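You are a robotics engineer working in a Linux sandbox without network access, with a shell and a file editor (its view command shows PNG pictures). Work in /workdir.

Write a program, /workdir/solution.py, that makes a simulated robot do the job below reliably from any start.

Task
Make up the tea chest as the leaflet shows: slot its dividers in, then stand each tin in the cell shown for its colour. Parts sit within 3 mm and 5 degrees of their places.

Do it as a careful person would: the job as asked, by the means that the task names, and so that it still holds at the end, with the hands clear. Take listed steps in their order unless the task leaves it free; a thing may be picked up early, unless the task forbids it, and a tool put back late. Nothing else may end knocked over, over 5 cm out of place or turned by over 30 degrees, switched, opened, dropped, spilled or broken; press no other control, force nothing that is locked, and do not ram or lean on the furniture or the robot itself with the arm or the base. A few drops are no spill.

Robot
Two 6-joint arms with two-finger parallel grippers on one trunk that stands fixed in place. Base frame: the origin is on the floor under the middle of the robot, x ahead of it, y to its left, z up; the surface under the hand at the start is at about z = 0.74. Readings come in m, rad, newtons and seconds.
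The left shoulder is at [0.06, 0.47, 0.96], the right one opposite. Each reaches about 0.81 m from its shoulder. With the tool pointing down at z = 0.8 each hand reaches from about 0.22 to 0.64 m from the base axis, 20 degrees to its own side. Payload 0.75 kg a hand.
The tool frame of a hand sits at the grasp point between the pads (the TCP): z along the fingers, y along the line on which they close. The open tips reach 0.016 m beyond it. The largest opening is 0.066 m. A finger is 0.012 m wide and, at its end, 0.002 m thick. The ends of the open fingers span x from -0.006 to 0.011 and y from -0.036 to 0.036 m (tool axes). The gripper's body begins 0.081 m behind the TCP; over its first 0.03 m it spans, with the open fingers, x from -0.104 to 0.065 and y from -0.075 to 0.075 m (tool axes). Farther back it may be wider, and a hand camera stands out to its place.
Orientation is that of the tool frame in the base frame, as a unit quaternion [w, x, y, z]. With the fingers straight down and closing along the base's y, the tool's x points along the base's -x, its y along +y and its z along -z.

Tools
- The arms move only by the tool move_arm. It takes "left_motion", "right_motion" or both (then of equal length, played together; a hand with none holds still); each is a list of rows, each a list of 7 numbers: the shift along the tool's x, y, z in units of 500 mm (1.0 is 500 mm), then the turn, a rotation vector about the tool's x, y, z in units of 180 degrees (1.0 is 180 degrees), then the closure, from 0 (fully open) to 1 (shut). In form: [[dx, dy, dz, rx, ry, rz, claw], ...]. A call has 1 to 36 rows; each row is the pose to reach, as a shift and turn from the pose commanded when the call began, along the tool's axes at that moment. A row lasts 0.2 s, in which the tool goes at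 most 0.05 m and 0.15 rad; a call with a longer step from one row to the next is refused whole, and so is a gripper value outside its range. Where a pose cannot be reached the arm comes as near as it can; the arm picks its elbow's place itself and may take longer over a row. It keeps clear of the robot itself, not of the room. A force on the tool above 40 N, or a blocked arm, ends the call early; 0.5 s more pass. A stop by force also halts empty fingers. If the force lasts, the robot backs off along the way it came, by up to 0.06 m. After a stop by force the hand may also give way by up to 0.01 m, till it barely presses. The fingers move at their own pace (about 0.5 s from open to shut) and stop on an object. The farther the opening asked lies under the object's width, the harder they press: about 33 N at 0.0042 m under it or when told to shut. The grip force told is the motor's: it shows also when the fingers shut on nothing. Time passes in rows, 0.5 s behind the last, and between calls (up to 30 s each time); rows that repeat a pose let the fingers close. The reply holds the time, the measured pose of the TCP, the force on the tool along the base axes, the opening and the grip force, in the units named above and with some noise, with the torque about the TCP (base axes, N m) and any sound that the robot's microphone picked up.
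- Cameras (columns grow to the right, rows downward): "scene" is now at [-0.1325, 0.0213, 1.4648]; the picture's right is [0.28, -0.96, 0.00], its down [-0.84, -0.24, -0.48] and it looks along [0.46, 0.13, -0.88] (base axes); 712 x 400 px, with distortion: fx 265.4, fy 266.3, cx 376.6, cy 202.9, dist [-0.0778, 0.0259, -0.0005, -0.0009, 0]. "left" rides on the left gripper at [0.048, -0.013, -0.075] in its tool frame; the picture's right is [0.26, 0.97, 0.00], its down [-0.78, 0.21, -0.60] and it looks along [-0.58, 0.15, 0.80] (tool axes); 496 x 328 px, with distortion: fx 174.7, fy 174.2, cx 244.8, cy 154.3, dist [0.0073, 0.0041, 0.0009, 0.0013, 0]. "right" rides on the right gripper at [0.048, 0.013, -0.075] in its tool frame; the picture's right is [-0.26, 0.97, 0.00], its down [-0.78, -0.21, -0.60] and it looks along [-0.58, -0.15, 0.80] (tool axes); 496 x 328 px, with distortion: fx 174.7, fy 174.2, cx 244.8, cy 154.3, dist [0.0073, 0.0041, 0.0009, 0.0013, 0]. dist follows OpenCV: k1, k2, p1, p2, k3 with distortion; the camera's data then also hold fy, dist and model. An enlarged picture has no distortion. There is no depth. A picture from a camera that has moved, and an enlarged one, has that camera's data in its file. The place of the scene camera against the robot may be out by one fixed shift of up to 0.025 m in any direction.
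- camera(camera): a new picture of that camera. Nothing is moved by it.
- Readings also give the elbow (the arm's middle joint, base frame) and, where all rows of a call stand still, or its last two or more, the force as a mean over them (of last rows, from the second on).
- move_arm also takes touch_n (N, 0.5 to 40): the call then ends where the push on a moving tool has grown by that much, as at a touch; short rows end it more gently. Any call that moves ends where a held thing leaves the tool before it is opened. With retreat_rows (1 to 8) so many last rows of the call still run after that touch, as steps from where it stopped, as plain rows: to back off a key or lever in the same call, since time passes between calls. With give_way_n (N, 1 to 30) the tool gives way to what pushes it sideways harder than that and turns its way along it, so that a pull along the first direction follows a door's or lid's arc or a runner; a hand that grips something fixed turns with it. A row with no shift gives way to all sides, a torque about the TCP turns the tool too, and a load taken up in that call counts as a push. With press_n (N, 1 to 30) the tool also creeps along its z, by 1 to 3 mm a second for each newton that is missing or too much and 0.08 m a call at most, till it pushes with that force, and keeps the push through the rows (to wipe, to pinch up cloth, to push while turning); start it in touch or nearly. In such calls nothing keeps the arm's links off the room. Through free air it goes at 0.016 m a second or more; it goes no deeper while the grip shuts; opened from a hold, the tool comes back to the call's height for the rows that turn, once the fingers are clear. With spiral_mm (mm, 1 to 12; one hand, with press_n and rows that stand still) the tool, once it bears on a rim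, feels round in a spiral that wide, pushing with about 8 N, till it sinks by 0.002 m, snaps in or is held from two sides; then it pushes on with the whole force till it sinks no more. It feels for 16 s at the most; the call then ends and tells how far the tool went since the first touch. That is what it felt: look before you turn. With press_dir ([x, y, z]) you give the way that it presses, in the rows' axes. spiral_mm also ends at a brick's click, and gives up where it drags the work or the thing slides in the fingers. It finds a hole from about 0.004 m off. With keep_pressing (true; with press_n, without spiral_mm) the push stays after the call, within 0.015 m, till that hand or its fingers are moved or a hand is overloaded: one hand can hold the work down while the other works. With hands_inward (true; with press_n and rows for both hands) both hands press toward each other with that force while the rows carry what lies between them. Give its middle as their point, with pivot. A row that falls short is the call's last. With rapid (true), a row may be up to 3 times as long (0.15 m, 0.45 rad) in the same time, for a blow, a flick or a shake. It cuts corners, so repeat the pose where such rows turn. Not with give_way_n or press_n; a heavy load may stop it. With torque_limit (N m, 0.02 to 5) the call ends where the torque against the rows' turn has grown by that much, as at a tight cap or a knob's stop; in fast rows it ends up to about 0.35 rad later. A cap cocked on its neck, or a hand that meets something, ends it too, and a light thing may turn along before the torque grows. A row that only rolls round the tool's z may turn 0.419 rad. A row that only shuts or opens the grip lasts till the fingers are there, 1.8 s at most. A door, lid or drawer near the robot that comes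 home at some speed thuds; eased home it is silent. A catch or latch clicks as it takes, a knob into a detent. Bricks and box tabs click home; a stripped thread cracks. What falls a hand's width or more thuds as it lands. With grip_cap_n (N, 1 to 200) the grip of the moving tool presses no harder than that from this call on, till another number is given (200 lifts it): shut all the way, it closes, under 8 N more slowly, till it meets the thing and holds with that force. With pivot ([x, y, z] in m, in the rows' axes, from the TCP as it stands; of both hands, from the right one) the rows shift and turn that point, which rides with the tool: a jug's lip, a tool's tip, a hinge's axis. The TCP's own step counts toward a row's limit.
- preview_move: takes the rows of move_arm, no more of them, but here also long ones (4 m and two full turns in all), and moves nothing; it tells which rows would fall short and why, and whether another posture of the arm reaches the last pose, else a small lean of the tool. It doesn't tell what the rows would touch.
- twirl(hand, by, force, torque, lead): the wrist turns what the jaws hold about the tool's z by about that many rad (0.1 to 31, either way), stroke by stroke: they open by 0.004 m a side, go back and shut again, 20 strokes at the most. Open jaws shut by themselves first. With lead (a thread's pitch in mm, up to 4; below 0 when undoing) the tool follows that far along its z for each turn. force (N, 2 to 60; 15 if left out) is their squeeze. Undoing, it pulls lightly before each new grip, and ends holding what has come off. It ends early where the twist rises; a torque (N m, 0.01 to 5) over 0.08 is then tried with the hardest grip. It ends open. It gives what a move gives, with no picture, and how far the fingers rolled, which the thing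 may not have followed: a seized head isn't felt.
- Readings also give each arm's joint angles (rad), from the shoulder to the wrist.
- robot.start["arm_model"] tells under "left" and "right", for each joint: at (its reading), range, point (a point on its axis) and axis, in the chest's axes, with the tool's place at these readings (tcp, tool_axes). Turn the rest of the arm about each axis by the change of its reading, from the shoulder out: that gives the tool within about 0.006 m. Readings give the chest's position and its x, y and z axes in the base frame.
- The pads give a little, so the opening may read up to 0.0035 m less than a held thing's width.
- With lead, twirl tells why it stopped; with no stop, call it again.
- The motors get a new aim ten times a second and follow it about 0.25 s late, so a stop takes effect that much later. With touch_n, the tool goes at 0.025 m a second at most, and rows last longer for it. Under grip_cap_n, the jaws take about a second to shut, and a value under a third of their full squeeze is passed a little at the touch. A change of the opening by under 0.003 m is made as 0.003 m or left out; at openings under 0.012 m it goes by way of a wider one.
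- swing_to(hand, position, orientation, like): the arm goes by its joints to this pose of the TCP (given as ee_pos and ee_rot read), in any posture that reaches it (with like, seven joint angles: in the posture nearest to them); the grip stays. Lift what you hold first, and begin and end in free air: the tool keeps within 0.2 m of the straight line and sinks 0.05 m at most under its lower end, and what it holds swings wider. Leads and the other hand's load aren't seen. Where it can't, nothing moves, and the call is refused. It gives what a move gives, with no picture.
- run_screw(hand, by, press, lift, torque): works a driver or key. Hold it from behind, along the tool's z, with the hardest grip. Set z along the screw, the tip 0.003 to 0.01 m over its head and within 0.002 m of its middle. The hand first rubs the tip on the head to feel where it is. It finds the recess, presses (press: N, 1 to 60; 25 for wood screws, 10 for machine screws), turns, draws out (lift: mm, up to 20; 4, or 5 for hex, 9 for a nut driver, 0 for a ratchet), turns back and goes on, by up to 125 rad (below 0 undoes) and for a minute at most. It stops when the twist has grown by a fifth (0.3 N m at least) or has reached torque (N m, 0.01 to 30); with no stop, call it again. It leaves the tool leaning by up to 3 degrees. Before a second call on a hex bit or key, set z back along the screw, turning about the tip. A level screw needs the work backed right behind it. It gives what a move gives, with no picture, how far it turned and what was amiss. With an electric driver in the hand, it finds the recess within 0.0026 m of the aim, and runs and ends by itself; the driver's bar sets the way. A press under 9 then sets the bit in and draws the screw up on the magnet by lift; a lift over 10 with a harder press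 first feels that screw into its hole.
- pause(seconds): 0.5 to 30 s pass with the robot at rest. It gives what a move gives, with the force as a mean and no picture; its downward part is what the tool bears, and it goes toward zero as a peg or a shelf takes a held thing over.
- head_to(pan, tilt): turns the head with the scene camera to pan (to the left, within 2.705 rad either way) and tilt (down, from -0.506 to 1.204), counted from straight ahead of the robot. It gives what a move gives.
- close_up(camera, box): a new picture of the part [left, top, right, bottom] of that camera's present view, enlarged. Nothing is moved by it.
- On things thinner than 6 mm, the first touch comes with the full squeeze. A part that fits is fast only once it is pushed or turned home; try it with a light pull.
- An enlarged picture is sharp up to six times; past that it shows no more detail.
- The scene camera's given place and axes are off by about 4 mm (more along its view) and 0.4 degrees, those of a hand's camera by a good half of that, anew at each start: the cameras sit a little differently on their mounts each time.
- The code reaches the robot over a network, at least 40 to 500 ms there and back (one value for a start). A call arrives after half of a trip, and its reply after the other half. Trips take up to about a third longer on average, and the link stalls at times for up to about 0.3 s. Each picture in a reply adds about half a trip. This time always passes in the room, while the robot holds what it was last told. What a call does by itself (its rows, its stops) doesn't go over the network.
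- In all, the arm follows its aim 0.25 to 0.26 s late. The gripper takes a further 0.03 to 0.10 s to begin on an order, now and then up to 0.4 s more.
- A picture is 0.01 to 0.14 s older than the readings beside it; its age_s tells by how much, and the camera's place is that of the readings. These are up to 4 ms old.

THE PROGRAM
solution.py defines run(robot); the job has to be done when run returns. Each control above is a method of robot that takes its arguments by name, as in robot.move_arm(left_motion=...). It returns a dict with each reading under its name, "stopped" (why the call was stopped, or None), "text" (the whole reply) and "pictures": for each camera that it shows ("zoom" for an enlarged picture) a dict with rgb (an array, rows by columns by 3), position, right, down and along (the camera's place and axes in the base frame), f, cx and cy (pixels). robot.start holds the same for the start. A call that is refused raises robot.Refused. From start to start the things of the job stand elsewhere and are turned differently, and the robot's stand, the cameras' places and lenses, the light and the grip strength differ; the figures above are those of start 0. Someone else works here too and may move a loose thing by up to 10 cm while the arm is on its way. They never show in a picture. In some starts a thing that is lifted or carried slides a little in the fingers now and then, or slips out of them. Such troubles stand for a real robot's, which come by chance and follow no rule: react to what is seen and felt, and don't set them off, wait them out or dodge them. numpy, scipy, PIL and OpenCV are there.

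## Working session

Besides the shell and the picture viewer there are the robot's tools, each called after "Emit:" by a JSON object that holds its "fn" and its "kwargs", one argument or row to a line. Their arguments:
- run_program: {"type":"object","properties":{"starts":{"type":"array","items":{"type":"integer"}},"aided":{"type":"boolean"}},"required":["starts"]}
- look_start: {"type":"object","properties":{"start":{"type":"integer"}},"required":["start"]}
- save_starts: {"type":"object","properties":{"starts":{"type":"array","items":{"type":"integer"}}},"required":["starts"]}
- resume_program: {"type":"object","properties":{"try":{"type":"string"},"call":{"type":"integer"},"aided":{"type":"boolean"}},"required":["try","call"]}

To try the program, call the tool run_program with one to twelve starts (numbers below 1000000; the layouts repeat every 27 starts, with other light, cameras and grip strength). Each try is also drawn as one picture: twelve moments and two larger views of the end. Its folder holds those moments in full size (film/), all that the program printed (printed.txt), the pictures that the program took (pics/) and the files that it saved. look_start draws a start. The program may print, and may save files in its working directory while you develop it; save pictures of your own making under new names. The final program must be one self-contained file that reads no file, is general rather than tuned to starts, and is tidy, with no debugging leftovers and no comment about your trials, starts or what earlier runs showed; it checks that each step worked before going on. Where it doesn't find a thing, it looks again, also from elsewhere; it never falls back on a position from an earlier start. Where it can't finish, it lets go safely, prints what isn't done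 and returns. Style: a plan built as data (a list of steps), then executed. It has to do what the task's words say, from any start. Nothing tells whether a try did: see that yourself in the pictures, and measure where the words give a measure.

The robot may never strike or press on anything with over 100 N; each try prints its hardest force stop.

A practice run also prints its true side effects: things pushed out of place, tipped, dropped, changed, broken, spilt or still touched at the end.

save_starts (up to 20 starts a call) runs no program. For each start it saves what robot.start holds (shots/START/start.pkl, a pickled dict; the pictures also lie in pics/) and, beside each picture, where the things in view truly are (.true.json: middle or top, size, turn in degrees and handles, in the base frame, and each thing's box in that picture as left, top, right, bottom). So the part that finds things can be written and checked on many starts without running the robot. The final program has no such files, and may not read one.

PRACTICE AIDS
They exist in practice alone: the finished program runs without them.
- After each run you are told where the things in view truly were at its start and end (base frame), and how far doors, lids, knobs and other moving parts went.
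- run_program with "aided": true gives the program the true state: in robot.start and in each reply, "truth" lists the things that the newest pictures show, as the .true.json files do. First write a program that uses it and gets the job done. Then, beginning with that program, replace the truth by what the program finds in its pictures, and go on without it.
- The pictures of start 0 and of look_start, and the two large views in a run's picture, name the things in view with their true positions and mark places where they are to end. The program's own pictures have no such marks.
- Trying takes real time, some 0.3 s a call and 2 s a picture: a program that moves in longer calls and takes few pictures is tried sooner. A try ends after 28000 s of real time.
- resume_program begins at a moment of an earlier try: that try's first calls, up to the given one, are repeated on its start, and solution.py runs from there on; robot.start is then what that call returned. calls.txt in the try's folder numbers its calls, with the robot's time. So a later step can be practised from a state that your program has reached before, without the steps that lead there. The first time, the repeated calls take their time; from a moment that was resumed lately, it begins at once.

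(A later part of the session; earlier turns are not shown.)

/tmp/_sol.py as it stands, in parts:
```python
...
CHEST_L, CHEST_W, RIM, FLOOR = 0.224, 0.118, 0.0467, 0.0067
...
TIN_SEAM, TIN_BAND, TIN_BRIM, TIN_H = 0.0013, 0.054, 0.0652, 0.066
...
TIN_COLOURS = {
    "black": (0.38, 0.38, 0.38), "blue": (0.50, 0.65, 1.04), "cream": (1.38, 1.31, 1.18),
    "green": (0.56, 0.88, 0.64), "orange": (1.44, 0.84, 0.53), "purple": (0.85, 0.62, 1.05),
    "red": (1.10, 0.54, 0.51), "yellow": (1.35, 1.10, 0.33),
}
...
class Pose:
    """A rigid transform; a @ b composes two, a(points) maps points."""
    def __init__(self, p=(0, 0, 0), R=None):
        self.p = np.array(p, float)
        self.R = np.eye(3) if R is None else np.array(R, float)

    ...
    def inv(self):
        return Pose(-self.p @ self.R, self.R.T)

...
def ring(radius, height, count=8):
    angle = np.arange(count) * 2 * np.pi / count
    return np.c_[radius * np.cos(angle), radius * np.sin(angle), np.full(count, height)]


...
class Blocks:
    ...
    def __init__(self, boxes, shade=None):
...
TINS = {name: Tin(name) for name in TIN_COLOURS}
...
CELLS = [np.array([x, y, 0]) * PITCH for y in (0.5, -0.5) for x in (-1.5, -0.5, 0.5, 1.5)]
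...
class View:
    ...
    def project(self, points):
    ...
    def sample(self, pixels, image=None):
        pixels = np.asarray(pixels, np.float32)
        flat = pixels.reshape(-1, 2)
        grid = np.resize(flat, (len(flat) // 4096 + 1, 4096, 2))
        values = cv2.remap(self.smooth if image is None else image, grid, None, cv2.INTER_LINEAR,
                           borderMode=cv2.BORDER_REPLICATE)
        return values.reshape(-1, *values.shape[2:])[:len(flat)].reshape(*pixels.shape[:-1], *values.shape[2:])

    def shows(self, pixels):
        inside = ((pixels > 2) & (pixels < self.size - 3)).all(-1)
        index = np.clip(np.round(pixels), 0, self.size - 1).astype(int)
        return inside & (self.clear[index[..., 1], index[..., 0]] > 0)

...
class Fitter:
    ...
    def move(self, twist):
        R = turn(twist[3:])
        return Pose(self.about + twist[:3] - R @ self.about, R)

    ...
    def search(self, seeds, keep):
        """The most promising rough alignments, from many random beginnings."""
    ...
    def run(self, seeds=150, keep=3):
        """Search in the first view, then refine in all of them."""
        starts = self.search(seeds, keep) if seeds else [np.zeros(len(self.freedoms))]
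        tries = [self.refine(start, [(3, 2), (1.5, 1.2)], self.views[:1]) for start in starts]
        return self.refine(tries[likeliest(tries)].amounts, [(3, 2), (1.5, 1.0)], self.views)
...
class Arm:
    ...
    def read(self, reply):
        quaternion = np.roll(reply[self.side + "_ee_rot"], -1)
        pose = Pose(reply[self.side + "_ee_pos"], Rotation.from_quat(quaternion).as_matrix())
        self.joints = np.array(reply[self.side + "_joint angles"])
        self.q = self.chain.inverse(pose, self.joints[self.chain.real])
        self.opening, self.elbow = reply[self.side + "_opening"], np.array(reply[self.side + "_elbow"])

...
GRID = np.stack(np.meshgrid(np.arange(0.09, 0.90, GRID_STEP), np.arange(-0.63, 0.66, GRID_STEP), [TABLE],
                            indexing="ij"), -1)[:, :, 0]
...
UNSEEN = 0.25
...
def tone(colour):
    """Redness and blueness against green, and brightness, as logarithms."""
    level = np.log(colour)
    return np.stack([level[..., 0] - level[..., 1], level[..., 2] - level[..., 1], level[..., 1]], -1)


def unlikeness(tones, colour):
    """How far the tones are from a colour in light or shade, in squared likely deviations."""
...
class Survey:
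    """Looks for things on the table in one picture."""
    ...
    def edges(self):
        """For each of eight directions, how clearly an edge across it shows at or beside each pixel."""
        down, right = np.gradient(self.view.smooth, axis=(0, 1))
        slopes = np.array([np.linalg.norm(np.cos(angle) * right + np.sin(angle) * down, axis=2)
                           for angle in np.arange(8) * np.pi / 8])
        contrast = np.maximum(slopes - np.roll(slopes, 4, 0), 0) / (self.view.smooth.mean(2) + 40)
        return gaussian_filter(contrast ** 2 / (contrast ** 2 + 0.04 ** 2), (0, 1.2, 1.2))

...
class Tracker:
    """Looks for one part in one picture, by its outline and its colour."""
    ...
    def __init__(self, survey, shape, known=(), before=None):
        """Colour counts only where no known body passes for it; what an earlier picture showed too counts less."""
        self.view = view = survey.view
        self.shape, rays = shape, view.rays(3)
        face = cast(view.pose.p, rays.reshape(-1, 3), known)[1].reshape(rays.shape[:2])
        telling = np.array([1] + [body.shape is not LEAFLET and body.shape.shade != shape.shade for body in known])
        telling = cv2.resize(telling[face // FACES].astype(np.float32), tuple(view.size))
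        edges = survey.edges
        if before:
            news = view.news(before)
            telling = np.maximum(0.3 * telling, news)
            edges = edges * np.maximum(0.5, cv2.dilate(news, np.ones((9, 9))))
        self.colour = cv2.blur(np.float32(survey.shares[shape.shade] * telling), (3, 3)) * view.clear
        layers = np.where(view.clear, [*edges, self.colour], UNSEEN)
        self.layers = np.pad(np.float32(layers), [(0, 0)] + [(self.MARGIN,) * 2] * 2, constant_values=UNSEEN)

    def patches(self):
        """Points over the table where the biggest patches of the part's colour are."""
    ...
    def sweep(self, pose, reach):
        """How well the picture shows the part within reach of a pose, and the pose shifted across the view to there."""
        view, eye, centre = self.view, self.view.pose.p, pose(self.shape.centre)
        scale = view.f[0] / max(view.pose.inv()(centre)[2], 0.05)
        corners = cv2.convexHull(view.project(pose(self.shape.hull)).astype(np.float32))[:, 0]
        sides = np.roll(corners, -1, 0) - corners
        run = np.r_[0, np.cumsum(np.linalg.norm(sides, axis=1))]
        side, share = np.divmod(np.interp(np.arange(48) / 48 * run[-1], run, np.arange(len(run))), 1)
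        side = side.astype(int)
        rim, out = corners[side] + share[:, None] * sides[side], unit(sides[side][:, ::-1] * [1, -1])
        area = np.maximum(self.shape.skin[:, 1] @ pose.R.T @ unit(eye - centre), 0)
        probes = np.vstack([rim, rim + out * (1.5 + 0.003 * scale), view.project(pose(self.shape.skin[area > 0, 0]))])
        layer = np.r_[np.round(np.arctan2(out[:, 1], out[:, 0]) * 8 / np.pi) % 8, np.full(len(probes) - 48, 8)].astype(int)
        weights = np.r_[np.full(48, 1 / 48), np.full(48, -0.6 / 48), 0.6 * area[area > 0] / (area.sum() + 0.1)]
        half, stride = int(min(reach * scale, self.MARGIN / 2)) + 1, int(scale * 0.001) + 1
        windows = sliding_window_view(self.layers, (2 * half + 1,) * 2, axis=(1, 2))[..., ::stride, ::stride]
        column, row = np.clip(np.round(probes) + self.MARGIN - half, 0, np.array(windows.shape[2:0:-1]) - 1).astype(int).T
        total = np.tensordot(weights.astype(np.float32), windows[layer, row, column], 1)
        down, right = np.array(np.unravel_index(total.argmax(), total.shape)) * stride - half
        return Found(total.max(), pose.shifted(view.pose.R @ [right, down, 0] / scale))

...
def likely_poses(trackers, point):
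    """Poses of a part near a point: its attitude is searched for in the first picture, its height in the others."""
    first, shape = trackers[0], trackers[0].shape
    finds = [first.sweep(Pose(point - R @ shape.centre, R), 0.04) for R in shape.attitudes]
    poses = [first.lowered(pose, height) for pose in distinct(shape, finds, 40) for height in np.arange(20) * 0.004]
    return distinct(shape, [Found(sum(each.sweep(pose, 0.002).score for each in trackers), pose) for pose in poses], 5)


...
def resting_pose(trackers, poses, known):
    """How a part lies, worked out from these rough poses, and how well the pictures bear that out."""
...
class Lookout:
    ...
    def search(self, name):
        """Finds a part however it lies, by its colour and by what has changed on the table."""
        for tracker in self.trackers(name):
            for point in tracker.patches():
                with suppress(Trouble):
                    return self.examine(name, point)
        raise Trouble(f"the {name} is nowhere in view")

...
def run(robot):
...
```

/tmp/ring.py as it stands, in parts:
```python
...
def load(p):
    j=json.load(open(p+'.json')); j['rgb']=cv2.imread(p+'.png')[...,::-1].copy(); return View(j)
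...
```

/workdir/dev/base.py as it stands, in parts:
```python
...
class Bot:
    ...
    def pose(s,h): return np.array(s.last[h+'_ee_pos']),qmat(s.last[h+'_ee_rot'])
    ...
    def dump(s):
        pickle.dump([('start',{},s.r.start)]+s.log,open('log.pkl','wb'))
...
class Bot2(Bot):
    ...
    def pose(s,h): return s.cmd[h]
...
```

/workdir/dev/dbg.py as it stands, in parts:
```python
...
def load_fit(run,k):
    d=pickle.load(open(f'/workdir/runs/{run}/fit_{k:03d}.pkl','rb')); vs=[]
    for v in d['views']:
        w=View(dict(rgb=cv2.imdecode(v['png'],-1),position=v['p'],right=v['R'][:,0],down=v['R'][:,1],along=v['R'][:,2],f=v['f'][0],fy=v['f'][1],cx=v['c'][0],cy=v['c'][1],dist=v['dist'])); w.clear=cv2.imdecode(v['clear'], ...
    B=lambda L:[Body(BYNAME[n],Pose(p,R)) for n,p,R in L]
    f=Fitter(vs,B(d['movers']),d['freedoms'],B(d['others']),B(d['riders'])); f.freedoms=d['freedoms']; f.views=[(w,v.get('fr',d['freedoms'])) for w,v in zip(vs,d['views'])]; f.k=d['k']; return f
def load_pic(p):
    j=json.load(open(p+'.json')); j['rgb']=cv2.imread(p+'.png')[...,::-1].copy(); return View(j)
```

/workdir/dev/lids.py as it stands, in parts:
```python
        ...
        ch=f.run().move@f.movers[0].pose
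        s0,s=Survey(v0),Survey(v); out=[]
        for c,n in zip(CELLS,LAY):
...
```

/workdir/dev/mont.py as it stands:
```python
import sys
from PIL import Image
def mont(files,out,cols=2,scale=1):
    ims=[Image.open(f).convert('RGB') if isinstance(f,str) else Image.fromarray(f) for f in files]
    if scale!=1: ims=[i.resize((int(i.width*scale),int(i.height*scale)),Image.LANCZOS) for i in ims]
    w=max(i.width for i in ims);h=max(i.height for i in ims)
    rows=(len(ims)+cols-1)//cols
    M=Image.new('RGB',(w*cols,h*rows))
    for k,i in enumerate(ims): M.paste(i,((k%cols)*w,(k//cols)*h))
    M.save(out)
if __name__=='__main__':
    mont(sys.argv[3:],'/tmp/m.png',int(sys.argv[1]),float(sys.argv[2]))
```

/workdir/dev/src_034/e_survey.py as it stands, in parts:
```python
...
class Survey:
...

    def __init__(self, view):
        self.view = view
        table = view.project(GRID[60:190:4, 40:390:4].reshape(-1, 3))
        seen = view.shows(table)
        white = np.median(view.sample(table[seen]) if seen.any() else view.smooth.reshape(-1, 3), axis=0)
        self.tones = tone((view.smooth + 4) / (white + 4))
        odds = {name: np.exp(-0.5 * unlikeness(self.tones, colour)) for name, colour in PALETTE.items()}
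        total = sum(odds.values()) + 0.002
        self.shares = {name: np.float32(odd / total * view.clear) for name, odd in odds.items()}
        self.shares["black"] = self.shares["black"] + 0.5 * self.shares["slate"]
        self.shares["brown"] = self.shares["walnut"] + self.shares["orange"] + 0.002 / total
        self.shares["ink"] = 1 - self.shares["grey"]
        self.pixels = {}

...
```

```bash
cd /workdir && cat src/c_vision.py; ls runs/034_start63/pics | tail -14; cat dev/ex.py | head -50
```

```text
# ---------------------------------------------------------------- pictures and model fitting

class View:
    """A picture with its camera; mend is a correction of the camera's given pose."""

    def __init__(self, picture, mend=Pose()):
        self.rgb = np.asarray(picture["rgb"])
        self.smooth = cv2.GaussianBlur(self.rgb.astype(np.float32), (0, 0), 0.8)
        axes = np.c_[picture["right"], picture["down"], picture["along"]]
        self.pose = mend @ Pose(picture["position"], Rotation.from_matrix(axes).as_matrix())
        self.f = np.array([picture["f"], picture.get("fy", picture["f"])], float)
        self.c = np.array([picture["cx"], picture["cy"]], float)
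        self.dist = np.array(picture.get("dist", np.zeros(5)), float)
        self.size = np.array(self.rgb.shape[1::-1])
        self.clear = np.ones(self.rgb.shape[:2], np.uint8)

    def project(self, points):
        local = self.pose.inv()(points)
        depth = np.maximum(local[..., 2], 0.004)
        x, y = local[..., 0] / depth, local[..., 1] / depth
        k1, k2, p1, p2, _ = self.dist
        r2 = np.minimum(x * x + y * y, 4.0)
        gain = 1 + k1 * r2 + k2 * r2 * r2
        bent = [x * gain + 2 * p1 * x * y + p2 * (r2 + 2 * x * x), y * gain + p1 * (r2 + 2 * y * y) + 2 * p2 * x * y]
        return np.stack(bent, -1) * self.f + self.c

    def rays(self, stride=1):
        """The lines of sight through the pixels, leaving the lens's distortion aside."""
        pixels = np.stack(np.meshgrid(*[np.arange(stride // 2, size, stride) for size in self.size]), -1)
        return unit(np.dstack([(pixels - self.c) / self.f, np.ones(pixels.shape[:2])]) @ self.pose.R.T)

    def news(self, before):
        """How clearly each pixel differs from an earlier picture that was taken from the same place."""
        pixels, near = before.project(self.pose.p + self.rays()), np.ones((3, 3))
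        low, high = (before.sample(pixels, bound(before.smooth, near)) for bound in (cv2.erode, cv2.dilate))
        return np.clip(np.abs(np.log((self.smooth + 8) / (np.clip(self.smooth, low, high) + 8))).max(2) / 0.06 - 0.7, 0, 1)

    def sample(self, pixels, image=None):
        pixels = np.asarray(pixels, np.float32)
        flat = pixels.reshape(-1, 2)
        grid = np.resize(flat, (len(flat) // 4096 + 1, 4096, 2))
        values = cv2.remap(self.smooth if image is None else image, grid, None, cv2.INTER_LINEAR,
                           borderMode=cv2.BORDER_REPLICATE)
        return values.reshape(-1, *values.shape[2:])[:len(flat)].reshape(*pixels.shape[:-1], *values.shape[2:])

    def shows(self, pixels):
        inside = ((pixels > 2) & (pixels < self.size - 3)).all(-1)
        index = np.clip(np.round(pixels), 0, self.size - 1).astype(int)
        return inside & (self.clear[index[..., 1], index[..., 0]] > 0)

    def box(self, points):
        """The part of the picture to enlarge for these points."""
        pixels = self.project(points)
        half = self.size / 2 * np.clip((np.ptp(pixels, axis=0) / self.size).max(), 1 / 6, 1)
        middle = np.clip((pixels.min(0) + pixels.max(0)) / 2, half, self.size - half)
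        return [int(edge) for edge in np.r_[middle - half, middle + half]]

    def blank(self, points, margin=0):
        """Leave the outline of these points out of the picture."""
        hull = cv2.convexHull(np.clip(self.project(points), -8000, 8000).astype(np.int32))
        cv2.fillConvexPoly(self.clear, hull, 0)
        if margin:
            cv2.polylines(self.clear, [hull], True, 0, int(2 * margin))

    def blank_fingers(self, tool, opening, margin):
        for side in (-1, 1):
            sections = tool(finger_sections(opening, side))
            for a, b in zip(sections, sections[1:]):
                self.blank(np.vstack([a, b]), self.f[0] * margin)

    def blank_arm(self, arm):
        self.blank_fingers(arm.tool, arm.opening, 0.008)
        for part in HAND_BOXES:
            self.blank(arm.tool(box_points(part, 1)), self.f[0] * 0.008)
        joints = [arm.tool(arm.chain.wrist), arm.elbow, arm.chain.shoulder]
        for a, b in zip(joints, joints[1:]):
            self.blank(np.vstack([a + 0.035 * CUBE, b + 0.035 * CUBE]))


def slides(*moves):
    """Freedoms of a fit: each a likely shift, as rows of (shift, turn about the base's origin)."""
    return np.array([np.r_[move, 0, 0, 0] for move in moves])


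def swivels(about, *turns):
    return np.array([np.r_[np.cross(about, vector), vector] for vector in turns])


def anywhere(about, shift, angle):
    return np.vstack([slides(*np.eye(3) * shift), swivels(about, *np.eye(3) * angle)])


def along_table(about, shift, angle):
    return np.vstack([slides(X * shift, Y * shift), swivels(about, Z * angle)])


def apart(blocks):
    """For each block of freedoms, the rows of all blocks with only its own not zero."""
    return [np.vstack([other * (j == k) for j, other in enumerate(blocks)]) for k in range(len(blocks))]


def twisted(pose, twist):
    return pose.turned(twist[3:]).shifted(twist[:3] + np.cross(twist[3:], pose.p))


def visible_edges(view, movers, others, spacing):
    """Points of the movers' edges and lines that stand clear in the view, with the colour step expected at each."""
    eye, parts = view.pose.p, []
    for shape, pose in movers:
        outline = shape.edges(pose.inv()(eye))
        parts.append(outline._replace(points=pose(outline.points), directions=outline.directions @ pose.R.T))
    points, directions, serial, ink, bulge = (np.concatenate(column) for column in zip(*parts))
    pixels = view.project(points)
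    tangent = view.project(points + MM * directions) - pixels
    stride = np.ceil(spacing / np.maximum(np.linalg.norm(tangent, axis=1), 0.2)).astype(int)
    keep = view.shows(pixels) & (serial % stride == 0) & ((points - eye) @ view.pose.R[:, 2] > 0.02)
    points, directions, pixels, tangent, ink, bulge = (v[keep] for v in (points, directions, pixels, tangent, ink, bulge))
    printed = ink.any(1)
    if not len(points):
        return points, pixels, pixels, ink, printed
    rays, reach = unit(points - eye), np.linalg.norm(points - eye, axis=1)
    across = unit(np.cross(rays, directions))
    normal = unit(np.c_[-tangent[:, 1], tangent[:, 0]])
    gain = ((view.project(points + 0.1 * MM * across) - pixels) * normal).sum(1) / (0.1 * MM)
    probes = points + np.array([-2.6, -0.4, 0.4, 2.6])[:, None, None] * across / gain[:, None]
    depth, face, colour = (v.reshape(4, len(points), *v.shape[1:])
                           for v in cast(eye, unit(probes - eye).reshape(-1, 3), list(movers) + list(others)))
    keep = np.where(printed, face[1] == face[2], (face[1] != face[2]) & (face[0] == face[1]) & (face[2] == face[3]))
    keep &= np.abs(np.minimum(depth[1], depth[2]) - reach) < 1.5 * MM + 4 / np.abs(gain) + bulge
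    expected = np.where(printed[:, None], ink, colour[2]) - colour[1]
    return points[keep], pixels[keep], normal[keep], expected[keep], printed[keep]


def edge_profiles(view, pixels, normal, expected, printed, steps):
    """How much the picture looks like the expected edge or line at each step along the normals, from 0 to 1."""
    tangent = np.c_[normal[:, 1], -normal[:, 0]]
    line = pixels[:, None] + steps[:, None] * normal[:, None]
    colour = sum(view.sample(line + k * tangent[:, None]) for k in (-1.2, 0, 1.2)) / 3
    slope = np.gradient(colour, steps, axis=1)
    size = np.linalg.norm(slope, axis=2)
    trust = np.minimum(np.linalg.norm(expected, axis=1) * 1.5, 0.6)[:, None]
    signed = np.einsum("nsc,nc->ns", slope, unit(expected))
    tint = np.abs(slope @ unit(np.array([1.0, 0.0, -1.0])))
    raw = np.maximum(trust * signed + (1 - trust) * size, 0) + 0.5 * tint
    shown, apart = np.einsum("nsc,nc->ns", colour, unit(expected)), int(round(2 / (steps[1] - steps[0])))
    ridge = shown - np.maximum(np.roll(shown, apart, 1), np.roll(shown, -apart, 1))
    ridge[:, :apart] = ridge[:, -apart:] = 0
    raw = np.where(printed[:, None], 0.7 * np.maximum(ridge, 0), raw)
    peak = np.zeros_like(raw, bool)
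    peak[:, 1:-1] = (raw[:, 1:-1] > raw[:, :-2]) & (raw[:, 1:-1] >= raw[:, 2:])
    before, after = np.roll(raw, 1, 1), np.roll(raw, -1, 1)
    place = steps + (steps[1] - steps[0]) * np.clip(
        0.5 * (before - after) / np.minimum(before + after - 2 * raw, -1e-6), -0.5, 0.5)
    contrast = raw / (colour.mean(2) + 40)
    strength = contrast ** 2 / (contrast ** 2 + 0.055 ** 2)
    return np.where(peak & view.shows(line), strength, 0), place


class Fit(namedtuple("Fit", "move score count amounts spread")):
    """A fit's move, the share and number of edge points that show, and its freedoms' amounts and covariance."""

    def narrow(self, freedoms):
        """What doubt is left of these freedoms, which were the fit's first ones."""
        return np.linalg.cholesky(self.spread[:len(freedoms), :len(freedoms)]).T @ freedoms


def likeliest(fits):
    most = max(fit.count for fit in fits) + 1
    return np.argmax([fit.score * (fit.count / most) ** 0.5 - 0.002 * fit.amounts @ fit.amounts for fit in fits])


class Fitter:
    """Finds the rigid move, within given freedoms, that lays bodies' edges onto pictures.

    Sways, one set of rows for each view, tell what more each freedom seems to move the bodies in that view.
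    """

    def __init__(self, views, movers, freedoms, others=(), riders=(), sways=None):
        self.movers, self.others, self.riders = movers, list(others), list(riders)
        self.about = movers[0].pose.p
        self.freedoms = self.centred(freedoms)
        self.views = [(view, self.centred(freedoms + sway)) for view, sway in zip(views, sways or [0] * len(views))]

    def centred(self, freedoms):
        return np.c_[freedoms[:, :3] + np.cross(freedoms[:, 3:], self.about), freedoms[:, 3:]]

    def move(self, twist):
        R = turn(twist[3:])
        return Pose(self.about + twist[:3] - R @ self.about, R)

    def measure(self, amounts, steps, spacing, views):
        """Edge profiles round the moved bodies, and how the freedoms shift the edges along them."""
        parts = [(np.zeros((0, len(amounts))), np.zeros((0, len(steps))), np.zeros((0, len(steps))))]
        for view, freedoms in views:
            move = self.move(amounts @ freedoms)
            movers, riders = (moved(group, move) for group in (self.movers, self.riders))
            points, pixels, normal, *expected = visible_edges(view, movers, riders + self.others, spacing)
            if len(points):
                drift = freedoms[:, None, :3] + np.cross(freedoms[:, None, 3:], points - move(self.about))
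                slope = ((view.project(points + 1e-3 * drift) - pixels) * normal).sum(2).T * 1e3
                parts.append((slope, *edge_profiles(view, pixels, normal, *expected, steps)))
        return [np.vstack(column) for column in zip(*parts)]

    def search(self, seeds, keep):
        """The most promising rough alignments, from many random beginnings."""
        count = len(self.freedoms)
        start, steps = np.zeros(count), np.arange(-40.0, 41.0)
        slope, strength, _ = self.measure(start, steps, 5.0, self.views[:1])
        if len(slope) < 12:
            return [start]
        rows = np.arange(len(slope))
        amounts = np.random.default_rng(0).standard_normal((seeds, count))
        amounts[0] = 0
        products = (slope[:, :, None] * slope[:, None]).reshape(len(slope), -1)
        for blur in (4.0, 2.2, 1.2):
            mass = gaussian_filter1d(strength ** 2, blur, axis=1, mode="constant") * blur * 2.5
            pull = gaussian_filter1d(strength ** 2 * steps, blur, axis=1, mode="constant") * blur * 2.5 / (mass + 1e-9)
            for _ in range(6):
                index = np.clip(np.round(amounts @ slope.T + 40), 0, 80).astype(int)
                weight = mass[rows, index] / (mass[rows, index] + 0.3)
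                normal = (weight @ products).reshape(seeds, count, count) + np.eye(count) * 4 * blur ** 2
                amounts = np.linalg.solve(normal, ((weight * pull[rows, index]) @ slope)[..., None])[..., 0]
        shifts = amounts @ slope.T
        score = np.minimum(mass, 1)[rows, np.clip(np.round(shifts + 40), 0, 80).astype(int)].mean(1)
        chosen = []
        for k in np.argsort(0.002 * (amounts ** 2).sum(1) - score):
            if all(np.sqrt(((shifts[k] - shifts[j]) ** 2).mean()) > 1.5 for j in chosen):
                chosen.append(k)
            if len(chosen) == keep:
                break
        return amounts[chosen]

    def refine(self, amounts, widths, views):
        count, steps = len(amounts), np.arange(-9.0, 9.1, 0.5)
        for stage in widths:
            slope, strength, place = self.measure(amounts, steps, 3.0, views)
            if len(slope) < 8:
                return Fit(self.move(amounts @ self.freedoms), 0.0, len(slope), amounts, np.eye(count))
            rows, change = np.arange(len(slope)), np.zeros(count)
            for width in stage:
                for _ in range(3):
                    miss = place - (slope @ change)[:, None]
                    liking = strength / (1 + (miss / width) ** 2) ** 2
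                    best = liking.argmax(1)
                    weight = liking[rows, best] * strength[rows, best]
                    normal = slope.T @ (slope * weight[:, None]) + np.eye(count)
                    change = np.linalg.solve(normal, slope.T @ (weight * place[rows, best]) - amounts)
            amounts = amounts + change
        score = (strength * np.exp(-0.5 * (miss / 0.9) ** 2)).max(1).mean()
        return Fit(self.move(amounts @ self.freedoms), score, len(slope), amounts, np.linalg.inv(normal))

    def run(self, seeds=150, keep=3):
        """Search in the first view, then refine in all of them."""
        starts = self.search(seeds, keep) if seeds else [np.zeros(len(self.freedoms))]
        tries = [self.refine(start, [(3, 2), (1.5, 1.2)], self.views[:1]) for start in starts]
        return self.refine(tries[likeliest(tries)].amounts, [(3, 2), (1.5, 1.0)], self.views)
397_zoom.json
397_zoom.png
398_zoom.json
398_zoom.png
400_right.json
400_right.png
402_right.json
402_right.png
404_right.json
404_right.png
407_zoom.json
407_zoom.png
408_zoom.json
408_zoom.png
# offline test of the search on saved examine data: ex.py  (cases listed below)
exec(open('/workdir/dev/dbg.py').read())
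import time,re
def cases(prefix):
    out=[]
    for d in sorted(glob.glob(f'/workdir/runs/{prefix}*')):
        L=open(d+'/trace.txt').read().split('\n'); run=os.path.basename(d)
        for i,l in enumerate(L):
            if 'EXAMINE' in l:
                k=next(int(re.search(r'fit(\d+)',m).group(1)) for m in L[i:] if re.search(r'fit\d+ ',m))
                out.append((run,k,l.split('EXAMINE ')[1].strip(),int(l[1:].split()[0])))
    return out
def truth(run,call,name):
    log=pickle.load(open(f'/workdir/runs/{run}/log2.pkl','rb'))[0]
    T=[r[2]['truth'] for r in log[:call] if r[2].get('truth') and r[0]=='close_up' and r[1]['camera']=='scene']
    for tr in T[::-1][:3]:
        c=[(t['centre'],t['tilt']) for t in tr if name.split()[-2] in t['name']]
        if c: return c
def surveys(run):
    fs=sorted(glob.glob(f'/workdir/runs/{run}/pics/*zoom*.json')); L=[(int(os.path.basename(f)[:3]),json.load(open(f))['f'],f[:-5]) for f in fs]
    return [(n,p) for n,f,p in L if 430<f<470]
def test(run,k,name,call,before=None,show=True):
    f=load_fit(run,k); views=[v for v,_ in f.views]; shape=f.movers[0].shape; known=f.others
    S=surveys(run); L=open(f'/workdir/runs/{run}/trace.txt').read().split('\n')
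    c0=next(int(l[1:].split()[0]) for l in L if 'LOCATE '+name in l)
    log=pickle.load(open(f'/workdir/runs/{run}/log2.pkl','rb'))[0]
    zs=[i+1 for i,r in enumerate(log) if r[0]=='close_up']; ps=sorted(glob.glob(f'/workdir/runs/{run}/pics/*zoom*.json'))
    assert len(zs)==len(ps),(len(zs),len(ps))
    sv=[(z,p[:-5]) for z,p in zip(zs,ps) if 430<json.load(open(p))['f']<470 and log[z-1][1]['camera']=='scene']
    b=load_pic([p for z,p in sv if z<=c0][-1]); now=load_pic([p for z,p in sv if z<=call][-1]); raw=load_pic([p[:-5] for z,p in zip(zs,ps) if z>call][0])
    mend=views[0].pose@raw.pose.inv()
    for v in (b,now): v.pose=mend@v.pose; v.blank(box_points(np.array([0, 0.18, -0.6, 0.6, 0.83, 0.835]), 1))
    t0=time.time()
    pts=list(Tracker(Survey(now),shape,known,b).patches())
    trackers=[Tracker(Survey(v),shape,known,b if i==0 else None) for i,v in enumerate(views)]
    r=resting_pose(trackers,likely_poses(trackers,pts[0]),known)
    print(run,k,name,'pts',[p[:2].round(3) for p in pts],'-> %.2f'%r.score,r.pose(shape.centre)*1e3,'tilt %.0f'%(r.pose.tilt/DEG),truth(run,call,name),'%.0fs'%(time.time()-t0))
    return [overlay(v,[Body(shape,r.pose)],known,sc=1) for v in views]
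if __name__=='__main__':
    ims=[];seen=set()
    for pre in sys.argv[1:]:
        for c in cases(pre):
            if (c[0],c[2]) in seen and not os.environ.get('ALL'): continue
            seen.add((c[0],c[2])); ims+=(test(*c)+[np.zeros((4,4,3),np.uint8)]*3)[:3]
    mont(ims,'/tmp/m.png',3,float(os.environ.get('SC',0.8)))
```

```bash
cd /workdir && python - <<'E'
import sys; sys.path.insert(0,'dev'); from ed import *
sub(E,'''    def __init__(self, view):
        self.view = view
        table = view.project(GRID[60:190:4, 40:390:4].reshape(-1, 3))
        seen = view.shows(table)
        white = np.median(view.sample(table[seen]) if seen.any() else view.smooth.reshape(-1, 3), axis=0)
        self.tones = tone((view.smooth + 4) / (white + 4))
''','''    def __init__(self, view, white=None):
        """White is the bare table's colour in this camera; by default it is taken from the picture."""
        if white is None:
            table = view.project(GRID[60:190:4, 40:390:4].reshape(-1, 3))
            seen = view.shows(table)
            white = np.median(view.sample(table[seen]) if seen.any() else view.smooth.reshape(-1, 3), axis=0)
        self.view, self.white = view, white
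        self.tones = tone((view.smooth + 4) / (white + 4))
''')
E
sed -i 's/s0,s=Survey(v0),Survey(v)/s0=Survey(v0); s=Survey(v,s0.white)/' dev/lids.py && python dev/lids.py 029 034 033 027 026
```

```text
027_start13 0.32 black | 0.15 orange | -0.18 orange | 1.06 purple
027_start14 0.37 black | -0.08 orange | -0.06 orange | 1.85 cream
027_start15 -0.18 black | -0.18 black | -0.16 black | 1.30 green
027_start6 -0.19 black | -0.12 black | -0.22 orange | 1.31 purple
029_start16 0.39 black | -0.07 orange | -0.20 orange | 1.70 green
029_start27 0.10 black | 0.15 black | -0.05 orange | 1.02 green
029_start28 0.26 black | 0.14 orange | -0.08 orange | 1.79 purple
029_start29 0.06 cream | -0.05 cream | -0.03 cream | 1.55 green
029_start30 0.38 orange | -0.09 orange | -0.22 orange | 1.63 purple
029_start31 0.17 black | 0.14 black | 0.15 blue | 1.15 cream
029_start32 0.18 black | 0.12 black | 0.14 orange | 1.06 purple
029_start34 0.49 black | 0.05 orange | 0.06 orange | 1.68 purple
029_start35 0.30 black | 0.18 black | -0.01 orange | 1.13 purple
029_start36 0.24 black | 0.16 orange | -0.02 orange | 1.42 cream
029_start38 0.40 black | 0.09 orange | 0.03 blue | 1.37 green
029_start39 0.01 black | 0.19 black | -0.00 orange | 1.22 purple
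033_start12 0.15 black | 0.19 orange | -0.10 orange | 1.19 purple
033_start15 -0.09 blue | -0.14 blue | -0.14 cream | 1.29 green
033_start16 -0.11 red | -0.12 red | -0.29 orange | 1.69 green
033_start27 -0.05 black | 0.14 black | 0.19 orange | 1.02 green
033_start3 -0.09 yellow | -0.13 yellow | -0.17 yellow | 1.59 purple
033_start5 -0.27 purple | -0.17 red | -0.16 red | 1.05 purple
033_start6 0.48 black | 0.03 orange | 0.03 blue | 1.31 purple
033_start9 -0.10 green | -0.09 green | -0.07 green | 1.38 cream
034_start59 0.22 black | 0.14 black | 0.06 blue | 1.06 purple
034_start60 0.23 black | -0.11 orange | -0.35 orange | 1.35 purple
034_start61 0.20 black | 0.11 orange | -0.16 orange | 1.45 purple
034_start62 0.27 black | 0.19 orange | -0.14 orange | 1.16 purple
034_start64 0.42 black | 0.01 orange | -0.13 orange | 1.55 green
034_start65 0.40 black | -0.00 orange | -0.25 orange | 1.43 green
034_start66 -0.02 black | 0.19 black | -0.04 orange | 1.21 purple
034_start67 0.07 black | 0.12 black | 0.19 orange | 1.08 purple
034_start68 0.22 black | 0.07 orange | -0.01 orange | 1.94 cream
034_start69 0.33 black | 0.17 blue | 0.02 blue | 1.54 green
034_start70 0.36 black | 0.06 orange | -0.18 orange | 1.66 green
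```

```bash
cd /workdir && cat > /tmp/t.py <<'E'
import sys,resource,time; sys.path.insert(0,'dev')
from dbg import *
f=load_fit('034_start63',204); known=f.others; shape=TINS['purple']; 
P='runs/034_start63/pics/'
print(sorted(os.listdir(P))[-30::2])
f0=load_fit('034_start63',202); v0=f0.views[0][0]
raw=load_pic(P+'407_zoom'); mend=v0.pose@raw.pose.inv()
now=load_pic(P+'407_zoom'); now.pose=mend@now.pose
z=load_pic(P+'408_zoom'); z.pose=mend@z.pose
hs=[load_pic(P+f'{k}_right') for k in (400,402,404)]
mem=lambda s: print(s,resource.getrusage(0).ru_maxrss//1024,'MB',round(time.process_time(),1))
mem('start')
pts=list(Tracker(Survey(now),shape,known,v0).patches()); print(pts)
trackers=[Tracker(Survey(z),shape,known,v0)]+[Tracker(Survey(h),shape,known) for h in hs]
mem('trackers')
ps=likely_poses(trackers,pts[0]); mem('likely')
r=resting_pose(trackers,ps,known); mem('rest'); print(r.score,r.pose(shape.centre))
mont([v.rgb for v in [now,z]+hs],'/tmp/m.png',3,0.7)
E
python /tmp/t.py
```

```text
['384_right.json', '386_zoom.json', '387_zoom.json', '388_zoom.json', '391_right.json', '394_zoom.json', '395_zoom.json', '396_zoom.json', '397_zoom.json', '398_zoom.json', '400_right.json', '402_right.json', '404_right.json', '407_zoom.json', '408_zoom.json']
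start 135 MB 0.8
[array([ 0.39, -0.2 ,  0.78]), array([ 0.43, -0.22,  0.78])]
trackers 292 MB 1.6
likely 293 MB 3.1
rest 294 MB 4.3
0.6411700365511024 [ 0.41 -0.2   0.76]
```

View /tmp/m.png

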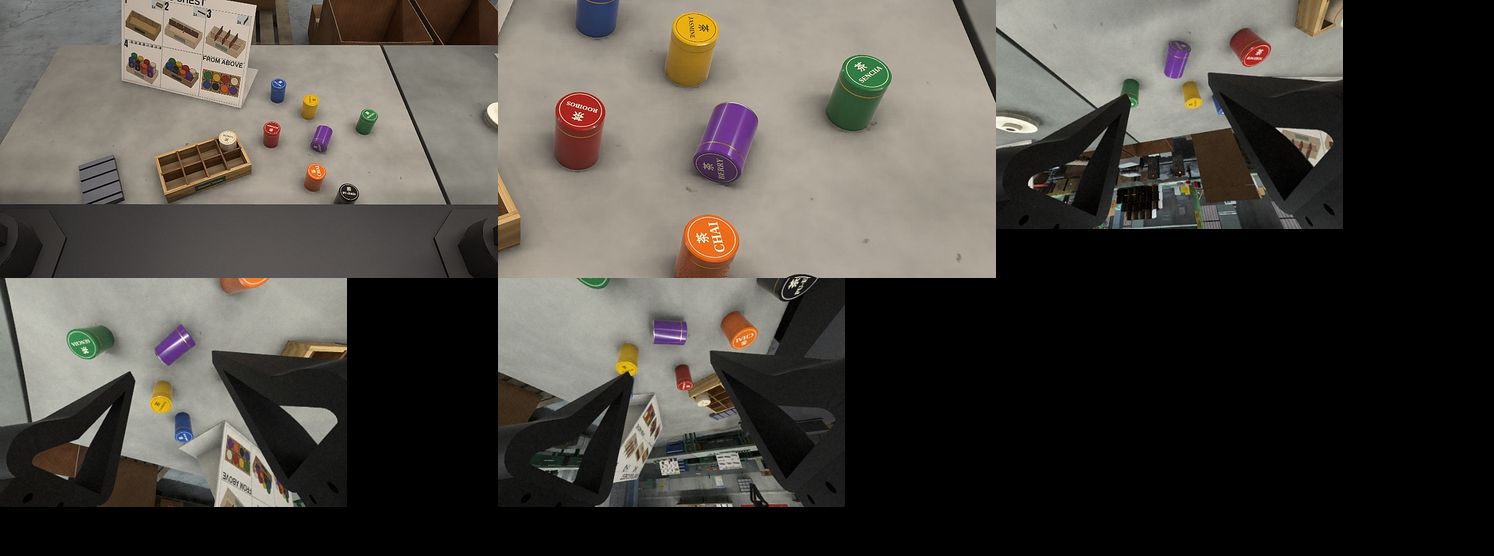

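```bash
cd /workdir
for d in runs/01[1-9]_* runs/02[0-5]_* runs/028_* runs/030_* runs/031_*; do rm -rf $d/fit_* $d/pics $d/film; done; df -h /workdir | tail -1
cat > dev/lids.py <<'E'
import sys,re; sys.path.insert(0,'dev')
from dbg import *
LAY='green yellow red cream blue black orange purple'.split(); ALL={n:[] for n in LAY}
for d in sorted(sum([glob.glob(f'runs/{p}*') for p in sys.argv[1:]],[])):
    L=open(d+'/trace.txt').read().split('\n'); run=os.path.basename(d)
    idx=[i for i,l in enumerate(L) if 'INSPECT' in l and any('REVIEW green' in m for m in L[i:i+40])]
    for i in idx[:1]:
        ks=[int(re.search(r'fit(\d+)',m).group(1)) for m in L[i:i+12] if re.search(r'fit\d+ chest',m)][:2]
        f0,f=load_fit(run,ks[0]),load_fit(run,ks[1]); v0,v=f0.views[0][0],f.views[0][0]
        ch=f0.run().move@f0.movers[0].pose
        s0=Survey(v0); out=[]
        for c,n in zip(CELLS,LAY):
            pl=ch@Pose(c+Z*FLOOR); m=[]
            px=v0.project(pl(np.vstack([ring(r,TIN_H,16) for r in (0.008,0.013,0.018)])))
            t=tone((v0.sample(px).mean(0)+4)/(s0.white+4)); u={k:np.sqrt(unlikeness(t,c)) for k,c in TIN_COLOURS.items()}
            o=min((x,k) for k,x in u.items() if k!=n); ALL[n].append((u[n],o[0],o[1],t))
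pickle.dump(ALL,open('/tmp/lids.pkl','wb'))
for n,r in ALL.items():
    a=np.array([x[:2] for x in r]); print(n,'own',a[:,0].min().round(1),np.median(a[:,0]).round(1),a[:,0].max().round(1),'other',a[:,1].min().round(1),{x[2] for x in r},'margin',(a[:,1]-a[:,0]).min().round(2),'tone',np.mean([x[3] for x in r],0),np.std([x[3] for x in r],0),'pal',tone(np.array(TIN_COLOURS[n])))
E
python dev/lids.py 029 034
```

```text
/dev/vda        252G   23G   59G  28% /
green own 0.6 0.7 0.9 other 4.4 {'yellow'} margin 3.75 tone [-0.48 -0.32 -0.12] [0.04 0.01 0.03] pal [-0.45 -0.32 -0.13]
yellow own 1.4 2.0 2.7 other 13.0 {'orange'} margin 11.61 tone [ 0.21 -1.86  0.05] [0.01 0.13 0.02] pal [ 0.2 -1.2  0.1]
red own 0.5 0.6 0.7 other 4.6 {'orange'} margin 3.92 tone [ 0.75 -0.07 -0.67] [0.04 0.01 0.05] pal [ 0.71 -0.06 -0.62]
cream own 0.6 0.7 3.6 other 2.3 {'yellow', 'orange'} margin -1.38 tone [ 0.04 -0.09  0.21] [0.03 0.03 0.15] pal [ 0.05 -0.1   0.27]
blue own 0.7 0.8 1.0 other 5.0 {'yellow'} margin 4.05 tone [-0.28  0.49 -0.38] [0.03 0.02 0.03] pal [-0.26  0.47 -0.43]
black own 1.2 1.9 2.8 other 2.1 {'cream'} margin -0.77 tone [ 0.02 -0.02 -0.71] [0.01 0.02 0.06] pal [ 0.    0.   -0.97]
orange own 0.6 0.8 1.3 other 3.4 {'yellow'} margin 2.09 tone [ 0.51 -0.48 -0.18] [0.02 0.05 0.02] pal [ 0.54 -0.46 -0.17]
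purple own 0.5 0.6 0.7 other 5.5 {'yellow'} margin 4.81 tone [ 0.32  0.55 -0.52] [0.02 0.04 0.03] pal [ 0.32  0.53 -0.48]
```

```bash
cd /workdir && sed -i 's/t=tone((v0.sample(px).mean(0)+4)\/(s0.white+4));/t=np.median(v0.sample(px,s0.tones.astype(np.float32)),axis=0);/' dev/lids.py && sed -i "s/ALL\[n\].append((u\[n\],o\[0\],o\[1\],t))/ALL[n].append((u[n],o[0],o[1],t,run))/" dev/lids.py && python dev/lids.py 029 034 && python - <<'E'
import pickle
A=pickle.load(open('/tmp/lids.pkl','rb'))
for n in ('cream','black'): print(n,[(x[4][-2:],x[3].round(2).tolist()) for x in sorted(A[n],key=lambda x:x[1]-x[0])[:3]])
E
cat > /tmp/t.py <<'E'
import sys,re; sys.path.insert(0,'dev')
from dbg import *
run='029_start29'; L=open(f'runs/{run}/trace.txt').read().split('\n')
i=[i for i,l in enumerate(L) if 'INSPECT' in l][-1]
ks=[int(re.search(r'fit(\d+)',m).group(1)) for m in L[i:i+12] if re.search(r'fit\d+ chest',m)][:2]
mont([load_fit(run,k).views[0][0].rgb for k in ks],'/tmp/m.png',2,1)
E
python /tmp/t.py
```

```text
green own 0.5 0.7 1.3 other 4.5 {'yellow'} margin 3.77 tone [-0.51 -0.34 -0.15] [0.05 0.02 0.03] pal [-0.45 -0.32 -0.13]
yellow own 1.5 2.3 3.0 other 13.5 {'orange'} margin 11.95 tone [ 0.21 -1.92  0.07] [0.01 0.15 0.02] pal [ 0.2 -1.2  0.1]
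red own 0.4 0.6 0.9 other 4.8 {'orange'} margin 4.14 tone [ 0.8  -0.07 -0.74] [0.06 0.01 0.07] pal [ 0.71 -0.06 -0.62]
cream own 0.6 0.8 7.7 other 2.5 {'orange', 'yellow'} margin -5.24 tone [ 0.05 -0.1   0.22] [0.04 0.07 0.22] pal [ 0.05 -0.1   0.27]
blue own 0.6 0.8 1.4 other 5.0 {'yellow'} margin 4.2 tone [-0.31  0.52 -0.44] [0.05 0.03 0.05] pal [-0.26  0.47 -0.43]
black own 1.0 1.8 2.7 other 2.2 {'cream', 'red', 'purple'} margin -0.52 tone [ 0.02 -0.02 -0.81] [0.   0.02 0.1 ] pal [ 0.    0.   -0.97]
orange own 0.4 0.9 1.9 other 3.3 {'yellow'} margin 1.65 tone [ 0.54 -0.53 -0.22] [0.03 0.06 0.02] pal [ 0.54 -0.46 -0.17]
purple own 0.3 0.6 0.9 other 5.6 {'yellow'} margin 5.15 tone [ 0.34  0.59 -0.59] [0.03 0.05 0.04] pal [ 0.32  0.53 -0.48]
cream [('29', [0.25, -0.4399999976158142, -0.8100000023841858]), ('16', [0.009999999776482582, -0.05999999865889549, 0.25]), ('70', [0.03999999910593033, -0.07999999821186066, 0.28999999165534973])]
black [('66', [0.029999999329447746, -0.05000000074505806, -0.699999988079071]), ('67', [0.029999999329447746, -0.03999999910593033, -0.7300000190734863]), ('59', [0.019999999552965164, -0.05000000074505806, -0.699999988079071])]
```

View /tmp/m.png

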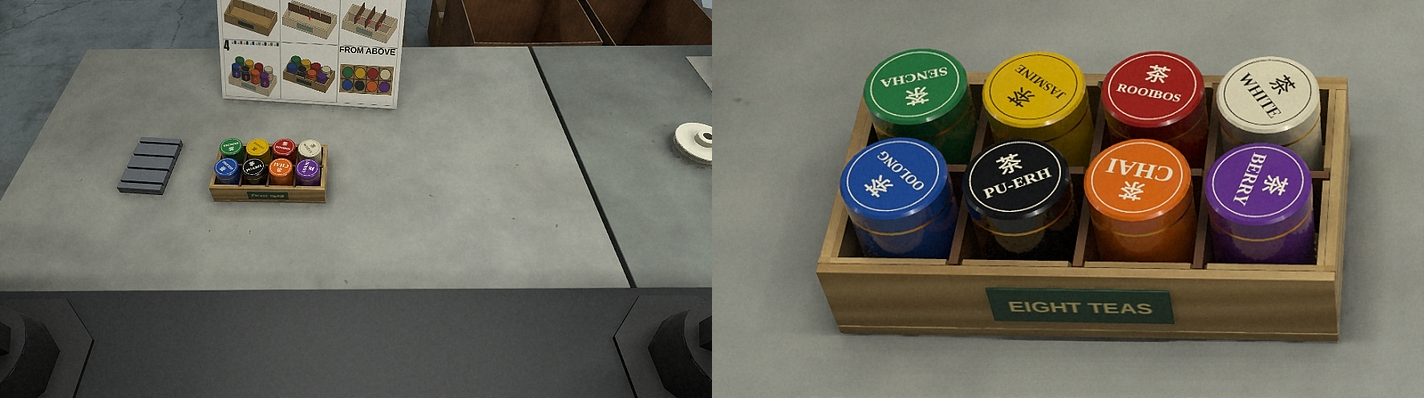

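```bash
cd /workdir && cat > /tmp/t.py <<'E'
import sys,re; sys.path.insert(0,'dev')
from dbg import *
for d in sorted(glob.glob('runs/033_*')+glob.glob('runs/034_start6[234]')):
    L=open(d+'/trace.txt').read().split('\n'); run=os.path.basename(d); out=[]
    for i,l in enumerate(L):
        if '] found' in l and 'tin' in [m for m in L[:i] if 'EXAMINE' in m][-1]:
            m=re.search(r'fit(\d+) (\w+)',L[i-1]); f=load_fit(run,int(m.group(1))); n=m.group(2)
            k0=[int(re.search(r'fit(\d+)',m).group(1)) for j,m in enumerate(L[:i]) if re.search(r'fit\d+ chest',m) and 'scan bamboo' in L[j-1]][-1]
            w=Survey(load_fit(run,k0).views[0][0]).white; v=f.views[0][0]; shape,pose=f.movers[0]
            px=v.project(pose(shape.skin[:,0])); mm=[]
            for s in (Survey(v),Survey(v,w)):
                sh={k:v.sample(px,s.shares[k]).mean() for k in TINS}; o=max((x,k) for k,x in sh.items() if k!=n); mm.append(f'{sh[n]:.2f}/{o[0]:.2f}{o[1][:3]}')
            out.append(n+' '+' '.join(mm))
    print(run,' | '.join(out),flush=True)
E
python /tmp/t.py
```

```text
033_start12 purple 0.78/0.05bla 0.79/0.04bla | green 0.64/0.05cre 0.63/0.04cre | cream 0.83/0.01ora 0.84/0.01ora
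033_start15 red 0.47/0.03ora 0.47/0.03ora
033_start16 red 0.70/0.02bla 0.72/0.03bla | orange 0.17/0.15yel 0.18/0.07yel | purple 0.63/0.04bla 0.64/0.04bla | purple 0.56/0.06bla 0.58/0.05bla | black 0.53/0.07cre 0.57/0.05cre | blue 0.22/0.04pur 0.22/0.05bla | green 0.38/0.03bla 0.48/0.01yel | green 0.41/0.03bla 0.50/0.02bla | red 0.69/0.04bla 0.70/0.04bla
033_start27 yellow 0.33/0.06ora 0.34/0.06ora | black 0.42/0.02pur 0.44/0.02cre | orange 0.25/0.31yel 0.32/0.07yel | black 0.14/0.17ora 0.15/0.17ora
033_start3 cream 0.38/0.07ora 0.54/0.07ora | orange 0.32/0.08cre 0.33/0.08cre | red 0.26/0.08ora 0.18/0.05ora
033_start5 purple 0.55/0.17gre 0.55/0.18gre | orange 0.36/0.20yel 0.41/0.06yel | red 0.21/0.02cre 0.21/0.01cre | green 0.36/0.08yel 0.35/0.07yel | yellow 0.36/0.17gre 0.36/0.17gre
033_start6 black 0.21/0.05ora 0.26/0.05ora | orange 0.36/0.14yel 0.37/0.14yel | blue 0.75/0.02bla 0.73/0.03bla | cream 0.85/0.05bla 0.84/0.05bla
033_start9 cream 0.78/0.08bla 0.79/0.07bla | black 0.51/0.03red 0.51/0.03red | blue 0.28/0.06yel 0.35/0.03pur | green 0.12/0.00yel 0.20/0.00yel | orange 0.59/0.03yel 0.59/0.03yel | red 0.66/0.05cre 0.66/0.05cre
034_start62 
034_start63 purple 0.80/0.03red 0.80/0.03red
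034_start64 
```

```bash
cd /workdir && python - <<'E'
import sys; sys.path.insert(0,'dev'); from ed import *
sub(E,"for angle in np.arange(8) * np.pi / 8])","for angle in np.arange(8, dtype=np.float32) * np.pi / 8])")
sub(E,'''        layers = np.where(view.clear, [*edges, self.colour], UNSEEN)
        self.layers = np.pad(np.float32(layers), [(0, 0)] + [(self.MARGIN,) * 2] * 2, constant_values=UNSEEN)
''','''        self.layers = np.array([np.pad(np.uint8(100 * np.where(view.clear, layer, UNSEEN) + 0.5), self.MARGIN,
                                       constant_values=100 * UNSEEN) for layer in (*edges, self.colour)])
''')
sub(E,"total = np.tensordot(weights.astype(np.float32), windows[layer, row, column], 1)","total = np.tensordot(np.float32(weights / 100), windows[layer, row, column], 1)")
E
python /tmp/t.py; python - <<'E'
import sys,time; sys.path.insert(0,'/workdir/dev')
from dbg import *
os.chdir('/workdir')
f=load_fit('034_start63',204); known=f.others; shape=TINS['purple']; P='runs/034_start63/pics/'
v0=load_fit('034_start63',202).views[0][0]; raw=load_pic(P+'407_zoom'); mend=v0.pose@raw.pose.inv(); z=load_pic(P+'408_zoom'); z.pose=mend@z.pose
t=Tracker(Survey(z),shape,known,v0); print(t.layers.max((1,2)),t.layers.dtype); t0=time.time(); r=resting_pose([t],likely_poses([t],next(t.patches())),known); print(r.score,r.pose(shape.centre),time.time()-t0)
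E
```

```text
libs 90
module 110 111
survey kept 19 peak 47
float32
edges kept 8 peak 49
tracker kept 8 peak 38
news kept 1 peak 36
patches kept 0 peak 32
likely kept 0 peak 2
rest kept 0 peak 1
chest kept 2 peak 20
leaflet kept 15 peak 51
fit kept 1 peak 39
fit500 kept 0 peak 8
[ 96  93  96  98  99  98  95  97 100] uint8
0.7771878910706551 [ 0.4  -0.2   0.76] 0.95570969581604
```

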